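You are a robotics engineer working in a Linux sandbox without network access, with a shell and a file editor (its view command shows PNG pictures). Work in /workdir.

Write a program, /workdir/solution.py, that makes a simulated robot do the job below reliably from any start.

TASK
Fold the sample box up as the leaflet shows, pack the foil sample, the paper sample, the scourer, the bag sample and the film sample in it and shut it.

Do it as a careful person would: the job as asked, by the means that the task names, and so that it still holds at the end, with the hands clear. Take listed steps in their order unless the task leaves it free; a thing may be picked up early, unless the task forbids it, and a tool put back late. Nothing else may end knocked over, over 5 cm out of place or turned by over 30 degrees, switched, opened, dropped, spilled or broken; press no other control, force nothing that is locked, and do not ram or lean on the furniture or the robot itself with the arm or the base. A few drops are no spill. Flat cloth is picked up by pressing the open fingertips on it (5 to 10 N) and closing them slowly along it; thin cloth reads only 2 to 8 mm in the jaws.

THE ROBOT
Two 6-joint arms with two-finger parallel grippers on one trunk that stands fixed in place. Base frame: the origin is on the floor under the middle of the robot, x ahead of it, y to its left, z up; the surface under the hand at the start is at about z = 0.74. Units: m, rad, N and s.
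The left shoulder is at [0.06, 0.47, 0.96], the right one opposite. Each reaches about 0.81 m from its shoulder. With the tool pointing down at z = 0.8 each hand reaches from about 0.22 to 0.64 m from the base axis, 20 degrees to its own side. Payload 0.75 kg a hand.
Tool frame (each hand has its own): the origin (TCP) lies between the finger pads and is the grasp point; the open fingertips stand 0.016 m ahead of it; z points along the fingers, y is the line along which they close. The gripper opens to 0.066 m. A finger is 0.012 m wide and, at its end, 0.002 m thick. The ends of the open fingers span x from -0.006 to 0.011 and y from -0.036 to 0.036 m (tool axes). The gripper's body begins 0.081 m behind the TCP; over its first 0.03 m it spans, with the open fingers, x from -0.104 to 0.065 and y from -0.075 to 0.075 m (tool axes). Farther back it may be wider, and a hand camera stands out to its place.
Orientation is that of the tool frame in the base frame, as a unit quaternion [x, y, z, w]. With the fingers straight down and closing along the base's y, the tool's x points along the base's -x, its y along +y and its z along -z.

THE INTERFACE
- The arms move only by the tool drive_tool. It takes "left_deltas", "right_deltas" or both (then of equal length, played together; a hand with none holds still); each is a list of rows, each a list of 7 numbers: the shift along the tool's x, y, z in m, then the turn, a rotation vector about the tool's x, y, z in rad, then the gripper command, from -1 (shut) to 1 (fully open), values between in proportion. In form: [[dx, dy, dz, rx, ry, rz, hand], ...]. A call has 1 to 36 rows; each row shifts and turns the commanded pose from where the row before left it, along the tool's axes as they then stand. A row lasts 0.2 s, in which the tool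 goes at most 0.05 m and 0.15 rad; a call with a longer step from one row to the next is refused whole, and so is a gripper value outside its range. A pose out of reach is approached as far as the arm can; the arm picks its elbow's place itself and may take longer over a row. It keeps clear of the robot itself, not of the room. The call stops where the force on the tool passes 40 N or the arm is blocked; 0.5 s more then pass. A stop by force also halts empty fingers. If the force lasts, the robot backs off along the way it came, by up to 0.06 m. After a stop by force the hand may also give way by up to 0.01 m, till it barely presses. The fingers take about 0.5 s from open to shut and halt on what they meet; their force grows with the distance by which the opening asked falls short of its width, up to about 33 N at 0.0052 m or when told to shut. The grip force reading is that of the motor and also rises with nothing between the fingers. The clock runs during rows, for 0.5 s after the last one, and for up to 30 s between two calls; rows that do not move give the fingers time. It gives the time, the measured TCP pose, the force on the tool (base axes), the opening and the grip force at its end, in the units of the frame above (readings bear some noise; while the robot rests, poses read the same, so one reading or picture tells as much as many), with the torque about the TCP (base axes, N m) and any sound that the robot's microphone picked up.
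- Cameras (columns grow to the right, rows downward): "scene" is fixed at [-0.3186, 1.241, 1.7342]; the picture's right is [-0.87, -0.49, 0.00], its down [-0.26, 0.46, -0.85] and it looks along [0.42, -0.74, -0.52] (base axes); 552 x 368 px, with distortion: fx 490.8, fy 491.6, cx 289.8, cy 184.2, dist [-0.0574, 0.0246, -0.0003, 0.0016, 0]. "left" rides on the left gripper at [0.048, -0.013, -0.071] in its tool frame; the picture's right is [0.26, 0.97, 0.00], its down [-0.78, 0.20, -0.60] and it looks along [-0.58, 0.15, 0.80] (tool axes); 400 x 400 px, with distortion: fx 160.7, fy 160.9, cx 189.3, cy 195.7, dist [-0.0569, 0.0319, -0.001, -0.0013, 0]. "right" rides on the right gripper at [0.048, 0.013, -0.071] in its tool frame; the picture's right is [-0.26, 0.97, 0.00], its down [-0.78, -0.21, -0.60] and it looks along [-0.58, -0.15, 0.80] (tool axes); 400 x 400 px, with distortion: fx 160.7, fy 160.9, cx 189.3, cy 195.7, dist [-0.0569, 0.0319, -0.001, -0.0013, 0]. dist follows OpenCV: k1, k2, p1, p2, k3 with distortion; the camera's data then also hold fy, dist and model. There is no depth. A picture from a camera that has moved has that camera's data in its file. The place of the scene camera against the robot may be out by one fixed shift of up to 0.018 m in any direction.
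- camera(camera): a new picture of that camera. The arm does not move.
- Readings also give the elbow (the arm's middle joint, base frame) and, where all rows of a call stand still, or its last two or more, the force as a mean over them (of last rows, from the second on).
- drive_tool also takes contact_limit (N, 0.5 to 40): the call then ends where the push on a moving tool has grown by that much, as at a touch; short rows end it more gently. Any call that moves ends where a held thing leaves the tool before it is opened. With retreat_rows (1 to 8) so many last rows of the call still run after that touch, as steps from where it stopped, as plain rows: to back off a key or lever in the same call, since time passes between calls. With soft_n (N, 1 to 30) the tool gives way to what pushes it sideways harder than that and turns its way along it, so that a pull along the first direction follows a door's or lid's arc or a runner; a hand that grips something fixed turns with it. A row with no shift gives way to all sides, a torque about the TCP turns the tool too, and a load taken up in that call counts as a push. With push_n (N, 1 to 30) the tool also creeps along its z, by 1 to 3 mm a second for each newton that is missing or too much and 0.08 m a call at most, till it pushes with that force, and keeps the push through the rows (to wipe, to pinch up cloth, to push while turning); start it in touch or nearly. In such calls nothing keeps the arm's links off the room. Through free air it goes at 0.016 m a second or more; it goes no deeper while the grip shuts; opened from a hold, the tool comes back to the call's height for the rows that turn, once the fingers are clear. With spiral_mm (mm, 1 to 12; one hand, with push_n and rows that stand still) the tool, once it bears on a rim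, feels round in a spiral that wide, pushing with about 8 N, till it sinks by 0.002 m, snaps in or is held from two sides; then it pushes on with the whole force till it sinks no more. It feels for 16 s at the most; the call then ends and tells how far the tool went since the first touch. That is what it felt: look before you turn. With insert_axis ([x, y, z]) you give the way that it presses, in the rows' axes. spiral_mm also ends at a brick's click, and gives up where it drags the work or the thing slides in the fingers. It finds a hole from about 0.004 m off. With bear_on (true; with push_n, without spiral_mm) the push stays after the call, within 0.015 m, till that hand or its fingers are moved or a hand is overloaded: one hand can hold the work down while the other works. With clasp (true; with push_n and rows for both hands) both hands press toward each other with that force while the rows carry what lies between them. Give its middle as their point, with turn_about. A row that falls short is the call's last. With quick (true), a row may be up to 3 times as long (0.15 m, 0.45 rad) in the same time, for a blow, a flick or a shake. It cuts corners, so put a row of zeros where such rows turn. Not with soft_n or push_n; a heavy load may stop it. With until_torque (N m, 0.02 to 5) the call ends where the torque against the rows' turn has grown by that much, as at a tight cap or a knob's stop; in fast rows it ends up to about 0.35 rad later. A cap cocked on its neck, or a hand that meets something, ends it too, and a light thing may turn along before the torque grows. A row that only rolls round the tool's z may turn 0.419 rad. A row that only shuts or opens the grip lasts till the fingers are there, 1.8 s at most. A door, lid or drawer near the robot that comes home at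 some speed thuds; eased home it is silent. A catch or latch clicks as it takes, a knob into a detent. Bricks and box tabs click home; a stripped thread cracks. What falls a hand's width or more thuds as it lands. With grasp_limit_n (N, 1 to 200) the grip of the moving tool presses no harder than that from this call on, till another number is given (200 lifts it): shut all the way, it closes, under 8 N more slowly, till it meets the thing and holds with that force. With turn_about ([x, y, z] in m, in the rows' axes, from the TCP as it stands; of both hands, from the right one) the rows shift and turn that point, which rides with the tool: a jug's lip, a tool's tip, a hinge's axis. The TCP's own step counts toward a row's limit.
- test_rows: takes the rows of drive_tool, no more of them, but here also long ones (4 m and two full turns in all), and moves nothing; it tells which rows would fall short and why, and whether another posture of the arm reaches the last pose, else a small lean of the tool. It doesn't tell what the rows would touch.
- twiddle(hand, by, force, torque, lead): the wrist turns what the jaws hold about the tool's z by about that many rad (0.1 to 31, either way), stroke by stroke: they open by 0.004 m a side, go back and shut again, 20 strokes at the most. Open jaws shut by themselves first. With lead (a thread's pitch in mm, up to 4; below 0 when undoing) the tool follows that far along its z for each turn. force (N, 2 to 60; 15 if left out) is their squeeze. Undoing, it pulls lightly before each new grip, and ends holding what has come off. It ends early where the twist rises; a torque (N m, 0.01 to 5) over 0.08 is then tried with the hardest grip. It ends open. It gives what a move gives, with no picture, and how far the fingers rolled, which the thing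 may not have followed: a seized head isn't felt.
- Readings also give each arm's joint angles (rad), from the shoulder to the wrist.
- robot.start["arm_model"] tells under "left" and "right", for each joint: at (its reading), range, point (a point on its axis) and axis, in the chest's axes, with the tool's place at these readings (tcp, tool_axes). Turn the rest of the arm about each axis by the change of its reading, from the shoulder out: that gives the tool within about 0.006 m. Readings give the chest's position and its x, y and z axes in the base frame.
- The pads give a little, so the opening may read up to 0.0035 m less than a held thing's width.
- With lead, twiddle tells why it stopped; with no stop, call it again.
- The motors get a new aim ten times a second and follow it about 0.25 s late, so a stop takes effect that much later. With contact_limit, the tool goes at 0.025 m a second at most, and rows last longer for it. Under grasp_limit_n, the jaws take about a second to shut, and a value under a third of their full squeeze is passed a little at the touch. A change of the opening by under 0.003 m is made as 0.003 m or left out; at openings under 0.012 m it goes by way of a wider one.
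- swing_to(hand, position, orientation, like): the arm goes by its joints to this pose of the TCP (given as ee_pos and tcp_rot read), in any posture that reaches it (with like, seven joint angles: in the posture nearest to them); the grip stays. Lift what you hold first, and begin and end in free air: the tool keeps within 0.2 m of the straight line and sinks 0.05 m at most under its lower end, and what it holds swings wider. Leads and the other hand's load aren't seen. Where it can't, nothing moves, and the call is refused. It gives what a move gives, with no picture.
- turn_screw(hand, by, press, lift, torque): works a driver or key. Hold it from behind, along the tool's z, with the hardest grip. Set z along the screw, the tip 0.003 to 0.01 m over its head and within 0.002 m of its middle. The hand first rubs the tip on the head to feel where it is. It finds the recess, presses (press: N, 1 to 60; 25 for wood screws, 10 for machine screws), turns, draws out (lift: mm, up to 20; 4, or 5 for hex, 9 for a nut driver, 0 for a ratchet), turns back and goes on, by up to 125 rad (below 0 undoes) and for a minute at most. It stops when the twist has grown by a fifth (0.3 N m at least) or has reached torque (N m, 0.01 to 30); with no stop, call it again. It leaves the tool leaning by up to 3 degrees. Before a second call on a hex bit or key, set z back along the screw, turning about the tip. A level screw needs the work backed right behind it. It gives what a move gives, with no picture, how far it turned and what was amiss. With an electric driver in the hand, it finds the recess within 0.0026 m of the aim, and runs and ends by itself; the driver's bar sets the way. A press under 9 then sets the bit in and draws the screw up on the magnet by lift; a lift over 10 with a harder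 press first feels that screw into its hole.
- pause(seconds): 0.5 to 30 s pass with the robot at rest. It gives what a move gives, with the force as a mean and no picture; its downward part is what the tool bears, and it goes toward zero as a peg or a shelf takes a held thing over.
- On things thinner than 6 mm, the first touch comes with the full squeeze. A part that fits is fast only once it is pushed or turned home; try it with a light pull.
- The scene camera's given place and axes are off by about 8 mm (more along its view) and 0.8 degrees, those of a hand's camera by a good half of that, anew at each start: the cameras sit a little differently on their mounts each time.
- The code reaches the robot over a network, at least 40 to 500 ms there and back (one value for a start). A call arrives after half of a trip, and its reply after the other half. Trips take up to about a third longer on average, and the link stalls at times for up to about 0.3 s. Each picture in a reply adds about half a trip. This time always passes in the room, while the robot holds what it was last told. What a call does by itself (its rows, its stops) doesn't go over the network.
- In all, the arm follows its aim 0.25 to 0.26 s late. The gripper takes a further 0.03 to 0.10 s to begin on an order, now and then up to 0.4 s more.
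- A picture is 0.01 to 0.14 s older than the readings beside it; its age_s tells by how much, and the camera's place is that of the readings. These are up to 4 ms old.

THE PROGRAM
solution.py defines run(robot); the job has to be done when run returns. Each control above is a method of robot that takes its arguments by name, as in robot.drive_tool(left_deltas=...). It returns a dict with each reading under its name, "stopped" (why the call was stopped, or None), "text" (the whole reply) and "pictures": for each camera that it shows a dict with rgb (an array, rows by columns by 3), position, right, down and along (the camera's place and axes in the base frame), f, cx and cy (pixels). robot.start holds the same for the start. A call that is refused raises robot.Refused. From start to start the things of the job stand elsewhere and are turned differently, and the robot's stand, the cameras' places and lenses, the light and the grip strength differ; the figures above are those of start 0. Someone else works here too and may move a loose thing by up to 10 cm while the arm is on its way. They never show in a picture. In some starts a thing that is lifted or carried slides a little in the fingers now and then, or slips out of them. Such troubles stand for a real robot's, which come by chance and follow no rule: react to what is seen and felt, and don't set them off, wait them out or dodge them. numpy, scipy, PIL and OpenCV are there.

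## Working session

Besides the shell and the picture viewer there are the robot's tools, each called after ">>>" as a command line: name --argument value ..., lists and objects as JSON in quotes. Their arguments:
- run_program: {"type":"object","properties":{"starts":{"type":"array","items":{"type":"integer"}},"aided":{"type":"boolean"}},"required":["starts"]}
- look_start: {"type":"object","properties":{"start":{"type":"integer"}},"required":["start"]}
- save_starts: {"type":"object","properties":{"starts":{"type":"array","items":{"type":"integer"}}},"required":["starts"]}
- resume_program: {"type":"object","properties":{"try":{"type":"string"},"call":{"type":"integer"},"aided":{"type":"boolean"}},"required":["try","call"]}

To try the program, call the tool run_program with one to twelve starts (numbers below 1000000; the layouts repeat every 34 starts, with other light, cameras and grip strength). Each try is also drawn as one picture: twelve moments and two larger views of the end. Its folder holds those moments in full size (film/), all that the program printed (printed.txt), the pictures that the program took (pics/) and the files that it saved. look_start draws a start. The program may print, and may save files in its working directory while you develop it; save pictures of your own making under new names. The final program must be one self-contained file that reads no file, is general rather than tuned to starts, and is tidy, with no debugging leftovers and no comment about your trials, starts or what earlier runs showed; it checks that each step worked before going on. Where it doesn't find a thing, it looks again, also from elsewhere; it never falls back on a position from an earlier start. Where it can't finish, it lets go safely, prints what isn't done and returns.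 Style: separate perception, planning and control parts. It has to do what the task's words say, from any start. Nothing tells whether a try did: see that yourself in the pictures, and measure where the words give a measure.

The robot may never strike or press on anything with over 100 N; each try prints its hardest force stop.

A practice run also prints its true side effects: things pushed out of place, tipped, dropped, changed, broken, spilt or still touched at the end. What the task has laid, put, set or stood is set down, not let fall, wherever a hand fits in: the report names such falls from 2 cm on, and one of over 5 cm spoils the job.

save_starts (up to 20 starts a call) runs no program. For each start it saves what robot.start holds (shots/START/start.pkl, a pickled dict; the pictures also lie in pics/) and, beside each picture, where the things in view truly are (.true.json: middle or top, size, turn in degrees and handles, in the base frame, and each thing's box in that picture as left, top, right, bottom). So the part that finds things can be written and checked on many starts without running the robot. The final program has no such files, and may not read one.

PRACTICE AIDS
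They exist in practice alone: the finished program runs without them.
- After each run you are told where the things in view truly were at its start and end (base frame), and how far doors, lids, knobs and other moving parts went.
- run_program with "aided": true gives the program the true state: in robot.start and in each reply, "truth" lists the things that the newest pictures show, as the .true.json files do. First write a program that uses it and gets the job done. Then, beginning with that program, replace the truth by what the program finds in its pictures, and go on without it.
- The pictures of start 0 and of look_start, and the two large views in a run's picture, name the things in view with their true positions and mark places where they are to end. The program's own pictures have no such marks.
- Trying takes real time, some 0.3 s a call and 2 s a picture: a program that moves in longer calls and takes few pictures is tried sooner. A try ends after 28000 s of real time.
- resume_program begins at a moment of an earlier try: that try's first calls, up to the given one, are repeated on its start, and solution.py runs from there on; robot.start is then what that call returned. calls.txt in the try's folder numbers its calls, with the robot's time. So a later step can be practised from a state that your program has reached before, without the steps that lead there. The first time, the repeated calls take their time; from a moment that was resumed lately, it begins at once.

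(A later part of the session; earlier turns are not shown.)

```bash
cd /workdir; ls; wc -l src/*; cat mk.sh; cat src/a_geometry.py src/b_models.py
```

```text
dev
mk.sh
pics
rep.sh
runs
shots
solution.py
src
start0
tmp
  119 src/a_geometry.py
  213 src/b_models.py
  248 src/c_perception.py
  176 src/d_planning.py
  196 src/e_control.py
  359 src/e_moves.py
   34 src/e_moves2.py
  405 src/f_job.py
   81 src/z_dev.py
 1831 total
#!/bin/sh
# sh mk.sh [final | STOP [RUN CALL]]
cd /workdir; cat src/[a-f]_*.py > solution.py
[ "$1" = final ] && exit
cat src/z_dev.py >> solution.py
if [ -n "$2" ]; then echo "RESUME=('$2',$3)" >> solution.py; else echo "RESUME=None" >> solution.py; fi
echo "STOP='$1'" >> solution.py
[ -f src/zz_exp.py ] && cat src/zz_exp.py >> solution.py
exit 0
"""Folds the sample box, packs the five samples into it and shuts it.

Lengths are in millimetres, forces in newtons and angles in degrees, except joint angles (radians).
Poses are 4 x 4 matrices in the base frame. The box frame stands on the table under the middle of the
box's floor, with y toward the front wall, x away from the robot and z up.

Parts: geometry, models (arm, box, samples), perception, planning, control, and the job itself.
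"""
import itertools
import re
from collections import namedtuple

import cv2
import numpy as np
from scipy.ndimage import map_coordinates
from scipy.spatial.transform import Rotation


class Trouble(Exception):
    """A step did not work out."""


# ======================================================================================================
# Geometry
# ======================================================================================================

TABLE = 740.0
UP = np.array([0.0, 0.0, 1.0])
DOWN = np.diag([-1.0, 1.0, -1.0])


def sin(degrees):
    return np.sin(np.radians(degrees))


def cos(degrees):
    return np.cos(np.radians(degrees))


def polar(degrees):
    return np.array([cos(degrees), sin(degrees)])


def bearing(vector):
    return np.degrees(np.arctan2(vector[1], vector[0]))


def wrap(degrees, period=360):
    return (degrees + period / 2) % period - period / 2


def turned(vector):
    """Rotation matrix of a rotation vector (radians)."""
    return cv2.Rodrigues(np.asarray(vector, float))[0]


def turn_of(rotation):
    """Rotation vector (radians) of a rotation matrix."""
    return Rotation.from_matrix(rotation).as_rotvec()


def rot(axis, degrees):
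    return turned(np.radians(degrees) * np.eye(3)["xyz".index(axis)])


def frame(rotation=None, origin=(0, 0, 0)):
    pose = np.eye(4)
    pose[:3, 3] = origin
    if rotation is not None:
        pose[:3, :3] = rotation
    return pose


def shift(x=0.0, y=0.0, z=0.0):
    return frame(None, (x, y, z))


def on_table(x, y, yaw, height=0.0):
    return frame(rot("z", yaw), (x, y, TABLE + height))


def inverse(pose):
    return frame(pose[:3, :3].T, -pose[:3, :3].T @ pose[:3, 3])


def apply(pose, points):
    return np.asarray(points) @ pose[:3, :3].T + pose[:3, 3]


def between(first, last, part):
    turn = turn_of(first[:3, :3].T @ last[:3, :3])
    return frame(first[:3, :3] @ turned(part * turn), (1 - part) * first[:3, 3] + part * last[:3, 3])


def distance(first, last):
    return np.linalg.norm((last - first)[:3, 3])


def step_count(first, last, step, turn):
    """Steps of at most `step` mm and `turn` radians that lead from one pose to another."""
    angle = np.linalg.norm(turn_of(first[:3, :3].T @ last[:3, :3]))
    return int(max(1, np.ceil(distance(first, last) / step), np.ceil(angle / turn)))


def robust_fit(residuals, guess, prior, spread, scale, rounds=2):
    """Gauss-Newton fit with outliers damped beyond `scale` and a normal prior on the values.

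    Returns the values and their standard deviations.
    """
    values, spread = np.array(guess, float), np.asarray(spread, float)
    for _ in range(rounds):
        errors = residuals(values)
        slopes = np.stack([(residuals(values + nudge) - errors) * 1e3 for nudge in np.diag(spread) * 1e-3], 1)
        weights = 1 / (scale ** 2 + errors ** 2) / 4
        normal = slopes.T @ (slopes * weights[:, None]) + np.eye(len(values))
        values -= spread * np.linalg.solve(normal, slopes.T @ (weights * errors) + (values - prior) / spread)
    return values, spread * np.sqrt(np.diag(np.linalg.inv(normal)))


# ======================================================================================================
# Models
# ======================================================================================================

HANDS = ("left", "right")


class Linkage:
    """Kinematics of one arm, with the errors by which the true arm differs from its readings.

    `errors` holds six joint offsets, the turn and shift of the camera on its mount, and the turn and
    shift of the shoulder.
    """
    UPPER, FORE, HAND = np.array([59.55, 0.0, 300.0]), 300.0, 199.8
    LIMITS = np.array([[-3.054, -1.815, 0.035, -3.054, -1.833, -3.054], [3.054, 1.222, 3.106, 3.054, 2.199, 3.054]])
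    ERROR_SPREAD = np.repeat([0.07, 0.01, 5.0, 0.02, 8.0], [6, 3, 3, 3, 3])
    STIFFNESS = np.array([200, 245, 245, 60, 85, 15.0])

    def __init__(self, hand):
        self.sign = -1 if hand == "left" else 1
        self.shoulder = np.array([60.0, -470.0 * self.sign, 960.0])
        self.errors = np.zeros(18)
        self.mount = np.eye(4)

    def chain(self, q):
        """Tool pose as read at these joint angles, and a point on and the direction of each joint's axis."""
        s = self.sign
        swivel = turned([0, 0, s * q[0]])
        elbow = self.shoulder + swivel @ turned([0, q[1], 0]) @ self.UPPER
        forearm = swivel @ turned([0, q[1] + q[2], 0])
        wrist = elbow + self.FORE * forearm[:, 2]
        rolled = forearm @ turned([0, 0, s * q[3]])
        tool = rolled @ turned([0, q[4], 0]) @ turned([0, 0, s * q[5]])
        points = np.array([self.shoulder, self.shoulder, elbow, wrist, wrist, wrist])
        axes = np.array([s * UP, swivel[:, 1], swivel[:, 1], s * forearm[:, 2], rolled[:, 1], s * tool[:, 2]])
        return frame(tool, wrist + self.HAND * tool[:, 2]), points, axes

    def read_pose(self, q):
        return self.chain(q)[0]

    def jacobian(self, q):
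        tool, points, axes = self.chain(q)
        return np.cross(axes, tool[:3, 3] - points).T

    def stand(self, errors):
        return frame(turned(errors[12:15]), self.shoulder + errors[15:]) @ shift(*-self.shoulder)

    def true_pose(self, q, errors=None):
        errors = self.errors if errors is None else errors
        return self.stand(errors) @ self.read_pose(q + errors[:6])

    def camera_pose(self, q, errors=None):
        errors = self.errors if errors is None else errors
        return self.true_pose(q, errors) @ self.mount @ frame(turned(errors[6:9]), errors[9:12])

    def stretch(self, pose):
        """Distance of the wrist from the shoulder."""
        return np.linalg.norm(pose[:3, 3] - self.HAND * pose[:3, 2] - self.shoulder - self.errors[15:])

    def joints_for(self, pose, near=None):
        """Joint readings at which the tool truly has this pose, or None where there are none."""
        s, pose = self.sign, inverse(self.stand(self.errors)) @ pose
        wrist = pose[:3, 3] - self.HAND * pose[:3, 2] - self.shoulder
        upper, kink = np.linalg.norm(self.UPPER), np.arctan2(self.UPPER[0], self.UPPER[2])
        cosine = (wrist @ wrist - upper ** 2 - self.FORE ** 2) / (2 * upper * self.FORE)
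        if abs(cosine) > 0.99:
            return None
        bend, swivel = np.arccos(cosine), np.arctan2(wrist[1], wrist[0])
        pitch = np.arctan2(np.hypot(*wrist[:2]), wrist[2]) - np.arctan2(self.FORE * np.sin(bend), upper + self.FORE * cosine)
        m = (turned([0, 0, swivel]) @ turned([0, pitch + bend, 0])).T @ pose[:3, :3]
        postures = [np.array([s * swivel, pitch - kink, bend + kink, s * np.arctan2(k * m[1, 2], k * m[0, 2]),
                              k * np.arccos(np.clip(m[2, 2], -1, 1)), s * np.arctan2(k * m[2, 1], -k * m[2, 0])])
                    - self.errors[:6] for k in (1, -1)]
        q = postures[0] if near is None else min(postures, key=lambda q: np.abs(q - near).max())
        return q if self.room(q) > 0.01 else None

    def room(self, q):
        """Least distance of a joint from its limit."""
        return min((q - self.LIMITS[0]).min(), (self.LIMITS[1] - q).min())

    def lead(self, q, sense, force):
        """Angles by which the aim has to lead the soft joints to overcome weight and friction and to push."""
        tool, points, axes = self.chain(q)
        masses = [((points[1] + points[2]) / 2, 0.8, 2), ((points[2] + points[3]) / 2, 0.9, 3),
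                  (points[3] + 70 * tool[:3, 2], 0.8, 6)]
        weight = np.zeros(6)
        for centre, mass, carriers in masses:
            weight[:carriers] += (np.cross(centre - points, -9.8e-3 * mass * UP) * axes).sum(1)[:carriers]
        push = self.jacobian(q).T @ force / 1000
        sag = np.array([0, -5.5 - 2.4 * weight[1], -4.7, -20 * weight[3], -1.2 - 12 * weight[4], 0])
        friction = np.array([2.8, 7.5 + 1.6 * abs(weight[1] - push[1]), 7.5, 2.8, 4.4, 2.8])
        return (sag + sense * friction * (0.6 if force.any() else 1)) / 1000 + push / self.STIFFNESS


class Shape:
    """A solid made of convex pieces, given by points along their edges and the edges' directions."""

    def __init__(self, pieces, spacing):
        rows = []
        for number, (part, outline, low, high) in enumerate(pieces):
            rims = [np.c_[outline, np.full(len(outline), z)] for z in (low, high)]
            edges = [*zip(*rims)] + [edge for rim in rims for edge in zip(rim, np.roll(rim, -1, 0))]
            for first, last in edges:
                length = np.linalg.norm(last - first)
                count = int(np.ceil(length / spacing))
                rows += [np.r_[first + (last - first) * k / count, (last - first) / length, number, part, k > 0]
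                         for k in range(count)]
        rows = np.array(rows)
        self.points, self.directions = rows[:, :3], rows[:, 3:6]
        self.pieces = [np.flatnonzero(rows[:, 6] == number) for number in range(len(pieces))]
        self.parts, self.plain = rows[:, 7].astype(int), rows[:, 8] > 0

    def placed(self, frames, chosen=slice(None), along=0.0):
        """The edge points, moved `along` their edges, with each part in its frame."""
        frames = frames[self.parts[chosen]]
        points = self.points[chosen] + along * self.directions[chosen]
        return np.einsum("nij,nj->ni", frames[:, :3, :3], points) + frames[:, :3, 3]


def rectangle(x0, x1, y0, y1):
    return np.array([(x0, y0), (x1, y0), (x1, y1), (x0, y1)], float)


Panel = namedtuple("Panel", "parent outward hinge outline")
CARD = 3.0
ENDS = {"far": 1, "near": -1}


def blank_panels():
    """The flat blank: each panel's parent, the direction it points in, its hinge's distance and its outline."""
    panels = {
        "floor": Panel(None, 0, 0, rectangle(-109, 109, -89, 89)),
        "front wall": Panel("floor", 90, 89, rectangle(-107, 107, 89, 144.3)),
        "wall top": Panel("front wall", 90, 144.3, rectangle(-106.8, 106.8, 144.3, 151)),
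        "inner wall": Panel("wall top", 90, 151, np.array([(-106.5, 151), (106.5, 151), (104, 203.8), (-104, 203.8)])),
        "back wall": Panel("floor", -90, 89, rectangle(-107, 107, -144, -89)),
        "lid": Panel("back wall", -90, 144, rectangle(-104.4, 104.4, -312, -144)),
        "flap": Panel("lid", -90, 312, np.array([(-101, -312), (101, -312), (88, -361), (-88, -361)])),
    }
    ear = np.array([(109, 85.6), (164.4, 85.6), (162, 127), (152.7, 146.3), (109, 146)])
    wing = np.array([(104.4, -149.7), (120.2, -156), (132.7, -168.6), (144.5, -187.1), (152, -203.1),
                     (152, -288.4), (104.4, -308)])
    for end, sign in ENDS.items():
        panels[f"{end} side"] = Panel("floor", 90 - 90 * sign, 109, rectangle(109 * sign, 164.4 * sign, -85.6, 85.6))
        panels[f"{end} front ear"] = Panel(f"{end} side", 90, 85.6, ear * [sign, 1])
        panels[f"{end} back ear"] = Panel(f"{end} side", -90, 85.6, ear * [sign, -1])
        panels[f"{end} wing"] = Panel("lid", 90 - 90 * sign, 104.4, wing * [sign, 1])
    return panels


PANELS = blank_panels()
TABS = [np.array([(43, 203.8), (75, 203.8), (72, 206.9), (46, 206.9)]) * [sign, 1] for sign in (1, -1)]


def panel_width(name):
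    """How far a panel extends from its hinge."""
    panel = PANELS[name]
    return (panel.outline @ polar(panel.outward)).max() - panel.hinge


class Box:
    """The box's place on the table and the angle of each of its creases."""
    shape = Shape([(k, panel.outline, 0, CARD) for k, panel in enumerate(PANELS.values())]
                  + [(list(PANELS).index("inner wall"), tab, 0, CARD) for tab in TABS], 6)

    def __init__(self, place, angles=None):
        self.place = np.array(place, float)
        self.angles = {**dict.fromkeys(PANELS, 0.0), **(angles or {})}

    @property
    def pose(self):
        return on_table(*self.place)

    def changed(self, place=None, angles=None):
        return Box(self.place if place is None else place, {**self.angles, **(angles or {})})

    def frames(self):
        """For each panel, the transform from the flat blank to the base frame."""
        frames = {None: self.pose}
        for name, panel in PANELS.items():
            out = np.r_[polar(panel.outward), 0]
            pivot = panel.hinge * out + CARD / 2 * UP
            fold = turned(np.radians(self.angles[name]) * np.array([out[1], -out[0], 0]))
            frames[name] = frames[panel.parent] @ frame(fold, pivot - fold @ pivot)
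        return np.array([frames[name] for name in PANELS])


class Kind:
    """One of the things to pack: its size, its hand, its telling colour and its place in the box."""

    def __init__(self, name, size, rolled, hand, hues, share, slot):
        self.name, self.hand, self.hues, self.share, self.slot = name, hand, hues, share, slot
        self.length, self.width, self.height = self.size = np.array(size, float)
        section = rectangle(-0.5, 0.5, -0.5, 0.5) if not rolled else polar(np.arange(0, 360, 30)).T / 2
        self.shape = Shape([(0, section * self.size[1:], -self.length / 2, self.length / 2)], 4)
        self.shape.points, self.shape.directions = np.roll(self.shape.points, 1, 1), np.roll(self.shape.directions, 1, 1)

    def pose(self, place, base=0.0):
        """Pose of its middle, x along its length, when it lies at a place `base` above the table."""
        return on_table(*place, base + self.height / 2)


# hues: bounds (low, high, low, high) of log(R/G) and log(B/G) against the table's; share: how much of the
# thing has that colour; slot: x and y in the box frame, and the height of what it lies on there.
KINDS = [
    Kind("foil sample", (140, 34, 22), False, "left", [(0.40, 1.6, -0.9, 0.3), (0.2, 0.4, 0.02, 0.3)], 0.5, (62, -6, CARD)),
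    Kind("paper sample", (140, 34, 22), False, "left", [(-1.2, 0.02, -3.0, -0.25)], 0.4, (19, -6, CARD)),
    Kind("scourer", (70, 42, 22), False, "right", [(-1.6, 0.05, 0.36, 2.0)], 0.4, (41, -20, CARD + 22)),
    Kind("bag sample", (135, 26, 26), True, "right", [(-0.9, -0.10, 0.05, 0.34)], 0.2, (-25, -6, CARD)),
    Kind("film sample", (135, 26, 26), True, "right", [(0.10, 0.42, -2.5, -0.30)], 0.08, (-64, -6, CARD)),
]
```

```bash
cd /workdir; cat src/c_perception.py
```

```text
# ======================================================================================================
# Perception
# ======================================================================================================

CARD_HUE = np.array([0.27, -0.095])     # log(R/G) and log(B/G) of the card, less those of the table
FINE = 3                                # silhouettes are drawn this much finer than the picture

Edges = namedtuple("Edges", "chosen pixels normals")


def camera_of(picture):
    """Pose of a picture's camera as the robot gives it."""
    left, _, right = np.linalg.svd(np.array([picture["right"], picture["down"], picture["along"]], float).T)
    return frame(left @ right, np.array(picture["position"]) * 1000)


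def sample_at(image, pixels):
    """The image's values at these pixels; nan outside it."""
    return map_coordinates(image, [pixels[..., 1], pixels[..., 0]], order=1, cval=np.nan)


class View:
    """A picture, with its colours taken relative to the table's and the pose of its camera."""

    def __init__(self, picture, camera, table_hue=None):
        self.lens = {key: picture[key] for key in ("f", "fy", "cx", "cy", "dist")}
        self.camera = camera
        logs = np.log(cv2.GaussianBlur(picture["rgb"].astype(np.float32), (0, 0), 0.7) + 6)
        self.light, hue = logs.max(2), logs[..., ::2] - logs[..., 1:2]
        self.table_hue = self.find_table_hue(hue) if table_hue is None else table_hue
        self.hue = hue - self.table_hue.astype(np.float32)
        along, across = np.moveaxis(self.hue @ np.array([CARD_HUE, CARD_HUE[::-1] * [-1, 1]]).T, -1, 0) / (CARD_HUE @ CARD_HUE)
        lit = self.light > 3.9
        known = lit & (np.abs(across) < 0.3) & (along > -0.5) & (along < 1.7)
        self.card = np.where(known, np.clip(along, 0, 1), np.nan).astype(np.float32)
        strangeness = np.hypot(across, along - np.clip(along, 0, 1.2))
        self.other = np.where(lit, np.clip((strangeness - 0.15) / 0.3, 0, 1), np.nan).astype(np.float32)

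    def coloured(self, kind):
        """Where the picture has the colour that tells this kind of sample."""
        within = [((self.hue > bounds[::2]) & (self.hue < bounds[1::2])).all(2) for bounds in kind.hues]
        return (np.any(within, 0) & (self.light > 3.9)).astype(np.float32)

    def find_table_hue(self, hue):
        """The hue that is common on the work area together with the card's."""
        grid = np.mgrid[220:600:5, -500:450:5].reshape(2, -1).T
        pixels = self.project(np.c_[grid, np.full(len(grid), TABLE)])
        hues = np.stack([sample_at(hue[..., k], pixels) for k in (0, 1)], 1)[sample_at(self.light, pixels) > 4.1]
        counts = cv2.GaussianBlur(np.histogram2d(*hues.T, 200, [[-1, 1]] * 2)[0], (0, 0), 2)
        pairs = counts * np.roll(counts, -np.round(CARD_HUE * 100).astype(int), (0, 1))
        table = (np.array(np.unravel_index(pairs.argmax(), pairs.shape)) + 0.5) / 100 - 1
        near = hues[np.linalg.norm(hues - table, axis=1) < 0.07]
        return np.median(near, 0) if len(near) else table

    def project(self, points, camera=None):
        """Pixels of base-frame points; points behind the camera fall far outside the picture."""
        local = apply(inverse(self.camera if camera is None else camera), points)
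        flat = local[..., :2] / np.maximum(local[..., 2:], 1.0)
        flat *= 2.5 / np.maximum(np.linalg.norm(flat, axis=-1, keepdims=True), 2.5)
        x, y = flat[..., 0], flat[..., 1]
        k1, k2, p1, p2, k3 = self.lens["dist"]
        r2 = x * x + y * y
        radial = 1 + r2 * (k1 + r2 * (k2 + r2 * k3))
        return np.stack([self.lens["f"] * (x * radial + 2 * p1 * x * y + p2 * (r2 + 2 * x * x)) + self.lens["cx"],
                         self.lens["fy"] * (y * radial + p1 * (r2 + 2 * y * y) + 2 * p2 * x * y) + self.lens["cy"]], -1)

    def draw(self, shape, pixels, fine=1):
        """The silhouette of a shape whose edge points lie at these pixels."""
        mask = np.zeros(np.array(self.light.shape) * fine, np.uint8)
        corners = np.round(((pixels + 0.5) * fine - 0.5) * 16).astype(np.int32)
        for piece in shape.pieces:
            cv2.fillConvexPoly(mask, cv2.convexHull(corners[piece]), 1, shift=4)
        return mask

    def outline(self, shape, frames, camera=None):
        """The shape's edge points that lie on its silhouette, with the outward normals there."""
        pixels = self.project(shape.placed(frames), camera)
        along = self.project(shape.placed(frames, along=1.0), camera) - pixels
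        normals = along[:, ::-1] * [1, -1] / (np.linalg.norm(along, axis=1, keepdims=True) + 1e-9)
        mask = self.draw(shape, pixels, FINE)

        def covered(offset):
            spots = (pixels + offset * normals + 0.5) * FINE - 0.5
            return map_coordinates(mask, spots.T[::-1], order=0, cval=1).astype(int)

        sense = covered(-3) - covered(3)
        normals *= sense[:, None]
        chosen = np.flatnonzero(shape.plain & (sense != 0) & (covered(0.7) == 0))
        return Edges(chosen, pixels[chosen], normals[chosen])

    def misfit(self, shape, frames, edges, camera=None):
        """By how many pixels the shape's edge points miss the edges found for them."""
        pixels = self.project(shape.placed(frames, edges.chosen), camera)
        return ((pixels - edges.pixels) * edges.normals).sum(1)


def find_edges(member, outline, reach):
    """Moves an outline's points along their normals to where `member` falls from 1 to 0."""
    offsets = np.arange(-reach - 3.5, reach + 3.6, 0.5)
    profile = sample_at(member, outline.pixels[:, None] + offsets[:, None] * outline.normals[:, None])
    windows = np.lib.stride_tricks.sliding_window_view(profile, 13, axis=1)
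    fall = np.nan_to_num(windows @ np.array([1, 1, 1, 1, 1, 1, 0, -1, -1, -1, -1, -1, -1]) / 6)
    offsets = offsets[6:-6]
    best = 1 + (fall * np.exp(-(offsets / reach) ** 2 / 5))[:, 1:-1].argmax(1)
    before, peak, after = (fall[np.arange(len(best)), best + k] for k in (-1, 0, 1))
    good = (peak > 0.4) & (np.minimum(before, after) > 0.3) & (np.maximum(before, after) < peak + 0.03)
    offset = offsets[best] + np.clip((after - before) / np.maximum(2 * peak - before - after, 1e-3) / 4, -0.5, 0.5)
    return Edges(outline.chosen[good], (outline.pixels + offset[:, None] * outline.normals)[good], outline.normals[good])


def agreement(member, outline):
    """Counts the outline's points that the picture bears out and those that it contradicts."""
    inner, outer = (sample_at(member, outline.pixels + k * outline.normals) for k in (-3, 3))
    return np.array([((inner > 0.5) & (outer < 0.5)).sum(), ((inner < 0.4) | (outer > 0.6)).sum()])


def box_agreement(views, box):
    """The share of the box's visible outline that these views bear out."""
    agreed, contradicted = sum(agreement(view.card, view.outline(box.shape, box.frames())) for view in views)
    return agreed / (agreed + contradicted + 3)


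def search_box(views, box, span, turn):
    """The place, within `span` and `turn` of the box's, at which its silhouette covers the card best."""
    step = span / 12
    moves = np.mgrid[-span:span + 1:step, -span:span + 1:step, 0:1].reshape(3, -1).T
    yaws = box.place[2] + np.linspace(-turn, turn, 2 * int(turn / step * 3) + 1)
    scores = np.zeros((len(yaws), len(moves)))
    for view in views:
        votes = np.nan_to_num(2 * view.card - 1)
        for k, yaw in enumerate(yaws):
            frames = box.changed(np.r_[box.place[:2], yaw]).frames()
            outline = view.outline(box.shape, frames)
            points = box.shape.placed(frames, outline.chosen[::2])
            outward = 1.2 * step * outline.normals[::2] @ view.camera[:3, :2].T
            for side in (-1, 1):
                pixels = view.project(points + side * outward + moves[:, None])
                scores[k] -= side * np.nansum(sample_at(votes, pixels), 1)
    k, best = np.unravel_index((scores - np.linalg.norm(moves, axis=1) / 50).argmax(), scores.shape)
    return box.changed(np.r_[box.place[:2] + moves[best, :2], yaws[k]])


def match_blank(view, box):
    """Finds the flat blank's edges in a view whose camera pose is only roughly known; None if it isn't there."""
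    frames, values = box.frames(), np.zeros(6)

    def camera(values):
        return view.camera @ frame(turned(values[:3]), values[3:])

    for reach in (30, 20, 14, 9, 6, 4, 3, 3):
        edges = find_edges(view.card, view.outline(box.shape, frames, camera(values)), reach)
        if len(edges.chosen) < 25:
            return None
        values, _ = robust_fit(lambda v: view.misfit(box.shape, frames, edges, camera(v)), values, 0,
                               [0.1] * 3 + [15] * 3, max(0.5, reach / 4), 3)
    agreed, contradicted = agreement(view.card, view.outline(box.shape, frames, camera(values)))
    return edges if contradicted < 0.1 * agreed else None


def calibrate(shots, box):
    """Fits the arms' errors and the blank's place to shots of (linkage, joint readings, view, edges).

    Sets the errors, and returns the box and each shot's typical misfit in pixels.
    """
    arms = list(dict.fromkeys(shot[0] for shot in shots))

    def misfits(values):
        frames, errors = box.changed(values[:3]).frames(), dict(zip(arms, values[3:].reshape(-1, 18)))
        return [view.misfit(box.shape, frames, edges, arm.camera_pose(q, errors[arm])) for arm, q, view, edges in shots]

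    values = np.concatenate([box.place] + [arm.errors for arm in arms])
    prior, spread = np.r_[box.place, np.zeros(18 * len(arms))], np.r_[200, 200, 50, np.tile(Linkage.ERROR_SPREAD, len(arms))]
    for scale in (8, 2, 0.7):
        values, _ = robust_fit(lambda v: np.concatenate(misfits(v)), values, prior, spread, scale)
    for arm, errors in zip(arms, values[3:].reshape(-1, 18)):
        arm.errors = errors
    return box.changed(values[:3]), [np.percentile(np.abs(misfit), 75) for misfit in misfits(values)]


def track_box(views, box, loose):
    """Refits the box's place and the creases in `loose`, each of which is sought within its range of angles."""
    votes = [np.nan_to_num(2 * view.card - 1) for view in views]

    def cover(box):
        points = box.shape.placed(box.frames())
        return sum(vote[view.draw(box.shape, view.project(points)) > 0].sum() for view, vote in zip(views, votes))

    def varied(values):
        return box.changed(values[:3], dict(zip(loose, values[3:])))

    for name, (low, high) in loose.items():
        expected = box.angles[name]
        box = max((box.changed(angles={name: angle}) for angle in np.arange(low, high + 1, 4)),
                  key=lambda trial: cover(trial) - abs(trial.angles[name] - expected))
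    values = prior = np.r_[box.place, [box.angles[name] for name in loose]]
    for reach in (10, 7, 5, 3, 3):
        found = [find_edges(view.card, view.outline(box.shape, varied(values).frames()), reach) for view in views]

        def misfits(values):
            frames = varied(values).frames()
            return np.concatenate([view.misfit(box.shape, frames, edges) for view, edges in zip(views, found)])

        values, doubt = robust_fit(misfits, values, prior, [8, 8, 3] + [8] * len(loose), max(0.6, reach / 4))
    return varied(values), doubt


def search_sample(view, kind, area, base=0.0):
    """The best place for a sample within an area (x0, x1, y0, y1), and its score from 0 to 2."""
    cell, rim = 4, 100
    xs, ys = np.arange(area[0] - rim, area[1] + rim, cell), np.arange(area[2] - rim, area[3] + rim, cell)
    pixels = view.project(np.stack(np.meshgrid(xs, ys, TABLE + base + 0.6 * kind.height, indexing="ij"), -1)[:, :, 0])
    other, colour = (np.nan_to_num(sample_at(image, pixels)) for image in (view.other, view.coloured(kind)))
    offsets, inside = np.moveaxis(np.mgrid[-96:97:cell, -96:97:cell], 0, -1), np.s_[rim // cell:-rim // cell]
    best = (-1.0, None)
    for yaw in range(0, 180, 6):
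        beyond = (np.abs(offsets @ rot("z", yaw)[:2, :2]) - kind.size[:2] / 2).max(2)
        body, ring = (mask / mask.sum() for mask in (beyond < 0, (beyond > 6) & (beyond < 20)))
        score = (cv2.filter2D(other, -1, body - ring) + np.minimum(cv2.filter2D(colour, -1, body) / kind.share, 1))[inside, inside]
        i, j = np.unravel_index(score.argmax(), score.shape)
        if score[i, j] > best[0]:
            best = (float(score[i, j]), np.array([xs[inside][i], ys[inside][j], yaw], float))
    return best


def fit_sample(view, kind, pose_of, values, spread):
    """Refines the values from which `pose_of` gives a sample's pose, by the sample's outline."""
    prior = values
    for reach in (12, 8, 5, 4):
        edges = find_edges(view.other, view.outline(kind.shape, pose_of(values)[None]), reach)
        if len(edges.chosen) < 8:
            break
        values, _ = robust_fit(lambda v: view.misfit(kind.shape, pose_of(v)[None], edges), values, prior, spread, reach / 4)
    return values


def find_sample(views, kind, area, base=0.0):
    """The place (x, y, yaw) of a sample within an area, from the view that shows it best; None if none does."""
    (score, place), view = max(((search_sample(view, kind, area, base), view) for view in views), key=lambda hit: hit[0][0])
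    if score < 1.3:
        return None
    return fit_sample(view, kind, lambda place: kind.pose(place, base), place, [8, 8, 6])


def shows_bare_table(views, points):
    """Whether each of these points is seen as bare table in one of the views."""
    return np.any([sample_at(view.card, view.project(points)) < 0.5 for view in views], 0).all()
```

```bash
cd /workdir; cat src/d_planning.py src/e_control.py
```

```text
# ======================================================================================================
# Planning
# ======================================================================================================

OPEN = 66.0                 # widest opening of the jaws
TIP = 16.0                  # the fingertips stand this far ahead of the tool's origin
TIP_EDGES = (-0.5, 8.5)     # their extent along the tool's x
TIP_MIDDLE = 4.0


def aim(azimuth, lean, spin=0):
    """Tool orientation with the fingers leaning from straight down toward an azimuth, spun about themselves."""
    return rot("z", azimuth) @ rot("y", -lean) @ DOWN @ rot("z", spin)


def fingertip_at(base, point, rotation, x=TIP_MIDDLE, y=0.0):
    """Tool pose that puts the spot (x, y) of the fingertips' plane on a point; both given in the frame `base`."""
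    return base @ frame(rotation, point) @ shift(-x, -y, -TIP)


def lowest_edge(rotation):
    """Where along the tool's x the fingertip comes lowest."""
    slope = rotation[2, 0]
    return TIP_MIDDLE if abs(slope) < 0.02 else TIP_EDGES[int(slope < 0)]


def straddle(base, outward, point, tilt, gap, flip, finger, lean=0):
    """Tool pose with the jaws open along the direction `outward` of the frame `base`.

    The tip of the inner (-1) or outer (1) finger lies at `point` = (outward, sideways, up). `tilt` raises
    the outer finger, `lean` turns the tool about the jaws' line, and `flip` picks one of the two spins.
    """
    rotation = rot("y", -tilt) @ rot("x", lean) @ np.array([[0, flip, 0], [flip, 0, 0], [0, 0, -1.0]])
    return fingertip_at(base @ frame(rot("z", outward)), point, rotation, lowest_edge(rotation), finger * flip * (gap + 1) / 2)


def gripper_points(gap):
    """Points on the gripper's surface, in the tool frame."""
    points = []
    for back in (0, 6, 13, 22, 33, 47, 63, 85):
        spread = min(back, 63) / 63
        for x in np.linspace(-0.5 - 26 * spread, 8.5 + 22 * spread, 3):
            points += [(x, side * (gap / 2 + depth), TIP - back) for side in (1, -1) for depth in (0, 2 + 29 * spread)]
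    points += itertools.product((-22, 22), np.linspace(-75, 75, 7), (-77, -100))
    points += itertools.product((45, 65), (-22, 0, 22), (-66, -100))
    points += itertools.product((-60, -88, -115), (-28, 0, 28), (-95, -138))
    points += [(*(38 * polar(angle)), z) for angle in range(0, 360, 45) for z in (-130, -165, -200, -230)]
    return np.array(points, float)


def view_pose(target, rotation, height):
    """Tool pose whose camera, free of the fingers, looks along them at a target `height` ahead of the tool."""
    return frame(rotation, np.array(target) - rotation @ [40, 0, height])


Obstacle = namedtuple("Obstacle", "pose low high")
Grip = namedtuple("Grip", "cost take held")
Carry = namedtuple("Carry", "cost grip target")

FURNITURE = [Obstacle(np.eye(4), (-500, -1000, 0), (1500, 1000, TABLE)),          # the table
             Obstacle(np.eye(4), (-500, -1000, 0), (175, 1000, 865)),             # the robot's platform
             Obstacle(np.eye(4), (0, 380, 0), (150, 560, 1020)),                  # its shoulders
             Obstacle(np.eye(4), (0, -560, 0), (150, -380, 1020)),
             Obstacle(np.eye(4), (610, -170, 0), (900, 110, TABLE + 200))]        # where the leaflet stands
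REACH = 582.0               # farthest that a wrist goes from its shoulder
GRIP_DEPTH = 15.0           # how far the fingertips reach down a sample's sides


def box_obstacles(box):
    """The box's panels; the outer walls are thickened outward so that no point slips through them."""
    thin = ("floor", "wall top", "inner wall")
    return [Obstacle(pose, (*panel.outline.min(0), 0 if name in thin or "ear" in name else -20), (*panel.outline.max(0), CARD))
            for pose, (name, panel) in zip(box.frames(), PANELS.items())]


def sample_obstacle(kind, pose):
    return Obstacle(pose, -kind.size / 2, kind.size / 2)


def clearances(points, obstacles):
    """Each point's distance from the nearest obstacle; below zero inside one."""
    least = np.full(len(points), np.inf)
    for pose, low, high in obstacles:
        local = apply(inverse(pose), points)
        beyond = np.maximum(low - local, local - high)
        least = np.minimum(least, np.linalg.norm(np.maximum(beyond, 0), axis=1) + np.minimum(beyond.max(1), 0))
    return least


def gripper_fits(pose, gap, obstacles):
    points = gripper_points(gap)
    return (clearances(apply(pose, points), obstacles) > np.where(points[:, 2] > -50, 0.5, 10)).all()


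def above(arm, pose, height):
    """The pose raised, and drawn toward the shoulder as far as the arm's reach asks."""
    raised = shift(z=height) @ pose
    inward = (arm.shoulder - raised[:3, 3]) * [1, 1, 0]
    excess = max(0.0, arm.stretch(raised) - max(arm.stretch(pose), 560))
    return shift(*inward / np.linalg.norm(inward) * 1.1 * excess) @ raised


def strain(arm, pose):
    """How awkward a pose is for an arm: 0 where it is easy, infinite where it is out of reach."""
    stretch = arm.stretch(pose)
    if stretch > REACH:
        return np.inf
    postures = [arm.joints_for(pose), arm.joints_for(above(arm, pose, 140))]
    if any(q is None or q[4] < 0.25 or arm.room(q) < 0.12 for q in postures):
        return np.inf
    return max(0.0, stretch - 535) / 12


def grips(kind, rough):
    """Ways to take a sample across its width, as tool poses in its frame: when taking and once it is held.

    Rough grips come askew or off the middle, so that the sample turns into line as the jaws shut.
    """
    slants = itertools.product((0, -10, 10, -18, 18), (0, -15, 15, -28, 28), (0, -25, 25)) if rough else [(0, 0, 0)]
    for (tilt, skew, offset), spin, lean in itertools.product(slants, (0, 180), range(-48, 49, 6 + 6 * rough)):
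        if abs(offset) < kind.length / 4:
            square = aim(0, lean, spin)
            point = (offset + 5 * sin(lean), 0, kind.height / 2 - GRIP_DEPTH - (kind.height - 22))
            held = fingertip_at(np.eye(4), point, square, lowest_edge(square))
            take = shift(z=25 * abs(sin(tilt)) - 3 * bool(tilt)) @ frame(rot("z", skew) @ rot("x", tilt)) @ held
            yield Grip(abs(lean) / 15 + abs(tilt) / 4 + abs(skew) / 8 + abs(offset) / 12, take, held)


def opening_for(kind):
    """The jaws' opening for coming down over a sample."""
    return min(OPEN, kind.width + 30)


def plan_carry(arm, kind, source, targets, obstacles, rough=False):
    """The easiest way to take a sample at one pose and set it down at one of several; None if there is none."""
    takes = sorted(((grip.cost + strain(arm, source @ grip.take), grip) for grip in grips(kind, rough)), key=lambda t: t[0])
    best = Carry(np.inf, None, None)
    for cost, grip in takes:
        if cost >= best.cost:
            break
        if not gripper_fits(source @ grip.take, opening_for(kind), obstacles):
            continue
        for target in targets:
            put = target @ grip.held
            total = cost + strain(arm, put)
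            if total < best.cost and gripper_fits(put, kind.width + 3, obstacles):
                best = Carry(total, grip, target)
    return best if best.grip else None


def footprint(kind, place, margin=0):
    """Points on the table under a lying sample, and as far around it as `margin`."""
    grid = np.mgrid[-0.5:0.51:0.125, -0.5:0.51:0.25, 0:1].reshape(3, -1).T
    return apply(on_table(*place), grid * (kind.size + 2 * margin))


def keep_out(route):
    """Where no sample may lie while the flat blank goes along a route of places and is worked on at its stops."""
    passes = [(first + (last - first) * part, 12) for first, last in zip(route, route[1:]) for part in np.linspace(0, 1, 6)]
    return [Obstacle(pose, np.array(low) - margin, np.array(high) + margin)
            for place, margin in passes + [(stop, 36) for stop in route[1:]] for pose, low, high in box_obstacles(Box(place))]


def parking_places(arm, kind, now, others, barred, is_bare, count=8):
    """Free places within easy reach where a sample may wait, the handiest first."""
    def cost(place):
        reach = np.linalg.norm(place[:2] - arm.shoulder[:2])
        return np.linalg.norm(place[:2] - now[:2]) + 3 * max(0, reach - 440) + abs(wrap(place[2] - now[2], 180))

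    places = itertools.product(range(320, 561, 20), -arm.sign * np.arange(300, 621, 15), range(0, 180, 30))
    free = (place for place in sorted(np.array(list(places), float), key=cost)
            if footprint(kind, place)[:, 0].min() > 270 and is_bare(footprint(kind, place, 12))
            and clearances(footprint(kind, place), others).min() > 40 and clearances(footprint(kind, place), barred).min() > 6)
    return [place + [0, 0, turn] for place in itertools.islice(free, count) for turn in (0, 180)]


# ======================================================================================================
# Control
# ======================================================================================================

class Slipped(Trouble):
    """The thing that was carried has left the fingers."""


class Link:
    """The connection to the robot, with its newest readings."""

    def __init__(self, robot):
        self.robot, self.readings = robot, dict(robot.start)

    def call(self, control, **arguments):
        try:
            reply = getattr(self.robot, control)(**arguments)
        except self.robot.Refused as refusal:
            raise Trouble(f"{control} was refused: {refusal}")
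        self.readings.update(reply)
        return reply

    def heard(self, sound):
        return any(line.startswith("heard") and sound in line for line in self.readings["text"].split("\n"))


class Arm(Linkage):
    """Moves one arm to true poses, making up for its errors, its softness and its friction."""

    def __init__(self, hand, link):
        super().__init__(hand)
        self.hand, self.link = hand, link
        self.mount = inverse(self.reported) @ camera_of(link.readings["pictures"][hand])
        self.command = self.reported        # the pose that the robot has been told
        self.opening = OPEN                 # the gap that it has been told
        self.sense = np.zeros(6)            # which way each joint last went
        self.carrying = False
        self.restart()

    def restart(self):
        """Takes the arm's present pose as its goal, with no push."""
        self.goal, self.aimed = self.pose, self.joints
        self.push, self.trim = np.zeros(3), np.zeros(6)

    def reading(self, name):
        return np.array(self.link.readings[f"{self.hand}_{name}"], float)

    @property
    def joints(self):
        return np.delete(self.reading("joint angles"), 2)

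    @property
    def reported(self):
        return frame(Rotation.from_quat(self.reading("tcp_rot")).as_matrix(), self.reading("ee_pos") * 1000)

    @property
    def pose(self):
        return self.true_pose(self.joints)

    @property
    def gap(self):
        return float(self.reading("finger_gap")) * 1000

    def fingertip(self, base, side=0):
        """Where the tip of one finger (side 1 or -1 of the tool's y) is, in the frame `base`."""
        return apply(inverse(base) @ self.pose, [TIP_MIDDLE, side * (self.gap + 1) / 2, TIP])

    def photograph(self, table_hue=None):
        """A view from the hand's camera, and the joint readings at which it was taken."""
        picture = self.link.call("camera", camera=self.hand)["pictures"][self.hand]
        q = Linkage(self.hand).joints_for(camera_of(picture) @ inverse(self.mount), self.joints)
        q = self.joints if q is None else q
        return View(picture, self.camera_pose(q), table_hue), q

    def solve(self, pose, near):
        q = self.joints_for(pose, near)
        if q is None:
            raise Trouble(f"the {self.hand} hand cannot reach {np.round(pose[:3, 3])}")
        return q

    def swing(self, pose):
        """Goes through free air to a pose by the joints."""
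        q = self.solve(pose, None)
        command, sense = self.read_pose(q), np.sign(q - self.joints)
        reply = self.link.call("swing_to", hand=self.hand, position=(command[:3, 3] / 1000).tolist(),
                               orientation=Rotation.from_matrix(command[:3, :3]).as_quat().tolist(),
                               like=np.insert(q, 2, 0).tolist())
        if reply["stopped"]:
            self.command = self.reported
            raise Trouble(reply["stopped"])
        self.restart()
        self.command, self.goal, self.aimed, self.sense = command, pose, q, sense

    def commands_for(self, poses, anew=False):
        """The poses to tell the robot for these true ones; with `anew`, first the one for the present goal."""
        commands = []
        for pose in poses:
            q = self.solve(pose, self.aimed)
            self.sense = np.clip(self.sense + (q - self.aimed) / 0.0015, -1, 1)
            for joints in [self.aimed, q] if anew and not commands else [q]:
                commands.append(self.read_pose(joints + self.lead(joints, self.sense, self.push) + self.trim))
            self.goal, self.aimed = pose, q
        return commands

    def move(self, *poses, gap=None, **options):
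        """Goes along straight lines through poses."""
        self.opening = self.opening if gap is None else gap
        move_together({self: poses}, **options)

    def follow(self, stations, press=None, wait=0, **options):
        """Goes through (pose, gap) stations, one row each; `press` sets the downward push from now on."""
        if press is not None:
            self.push = -press * UP
        rows = list(zip(self.commands_for([pose for pose, _ in stations]), [gap for _, gap in stations]))
        drive({self: rows + rows[-1:] * wait}, **options)

    def stay(self, gap=None, **options):
        """Keeps the goal while the gap or the push changes."""
        self.follow([(self.goal, self.opening if gap is None else gap)], **options)

    def correct(self, gain=0.8):
        """Lets the next moves make up for how far the joints now lag their aim."""
        self.trim = self.trim + gain * (self.aimed - self.joints)
        self.aimed = self.joints

    def relax(self):
        self.trim = np.zeros(6)

    def descend(self, *poses):
        """Comes down through poses, correcting the lag at each but the last."""
        for k, pose in enumerate(poses):
            if k:
                self.correct()
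            self.move(pose, step=6 if k else 25)

    def rise(self, height):
        """Stops pushing and lifts the hand."""
        if self.push.any():
            self.stay(press=0)
        self.move(above(self, self.goal, height))

    def glide(self, pose):
        """Goes by the joints to a pose without sinking on the way, slowly enough for a carried thing."""
        first, last = self.aimed, self.solve(pose, self.aimed)
        floor = min(self.goal[2, 3], pose[2, 3])
        count = int(np.ceil(np.abs(last - first).max() / 0.12)) + 1
        poses = [self.true_pose(first + (last - first) * part) for part in np.linspace(0, 1, count + 1)[1:]]
        self.move(*(above(self, pose, max(0.0, floor - pose[2, 3])) for pose in poses), step=40, turn=0.14)


def move_together(routes, step=28, turn=0.1, **options):
    """Takes one or both arms along straight lines through equally many poses."""
    paths = {arm: [arm.goal] for arm in routes}
    for poses in zip(*routes.values()):
        count = max(step_count(paths[arm][-1], pose, step, turn) for arm, pose in zip(routes, poses))
        for arm, pose in zip(routes, poses):
            paths[arm] += [between(paths[arm][-1], pose, (k + 1) / count) for k in range(count)]
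    drive({arm: [(command, arm.opening) for command in arm.commands_for(path[1:], anew=True)]
           for arm, path in paths.items()}, **options)


def rows_between(first, last, count, gap):
    """Rows of drive_tool that lead from one commanded pose to another."""
    turn, move = turn_of(first[:3, :3].T @ last[:3, :3]) / count, (last - first)[:3, 3] / count / 1000
    grip = np.clip(2 * gap / OPEN - 1, -1, 1)
    return [np.r_[move @ first[:3, :3] @ turned(k * turn), turn, grip].tolist() for k in range(count)]


def drive(plans, **options):
    """Sends each arm's (command, gap) stations to the robot, in as few calls as they fit."""
    arms, stations = list(plans), list(zip(*plans.values()))
    while stations:
        rows, ends, commands = {arm: [] for arm in arms}, [0], [arm.command for arm in arms]
        for station in stations:
            count = max(step_count(command, pose, 48, 0.145) for command, (pose, _) in zip(commands, station))
            if ends[-1] and ends[-1] + count > 36:
                break
            for arm, command, (pose, gap) in zip(arms, commands, station):
                rows[arm] += rows_between(command, pose, count, gap)
            commands, sent = [pose for pose, _ in station], station
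            ends.append(ends[-1] + count)
        reply = arms[0].link.call("drive_tool", **{f"{arm.hand}_deltas": rows[arm] for arm in arms}, **options)
        problem = reply["stopped"] or next((line for line in reply["text"].split("\n") if "out of reach" in line), None)
        for arm, (command, gap) in zip(arms, sent):
            arm.command, arm.opening = arm.reported if problem else command, gap
        done = len(ends) - 1
        if problem and "held thing" not in problem:
            raise Trouble(problem)
        if problem and any(arm.carrying for arm in arms):
            raise Slipped(problem)
        if problem:
            row = re.search(r"row (\d+)", problem)
            done = int(np.searchsorted(ends, int(row.group(1)))) - 1 if row else done
        stations = stations[done:]
```

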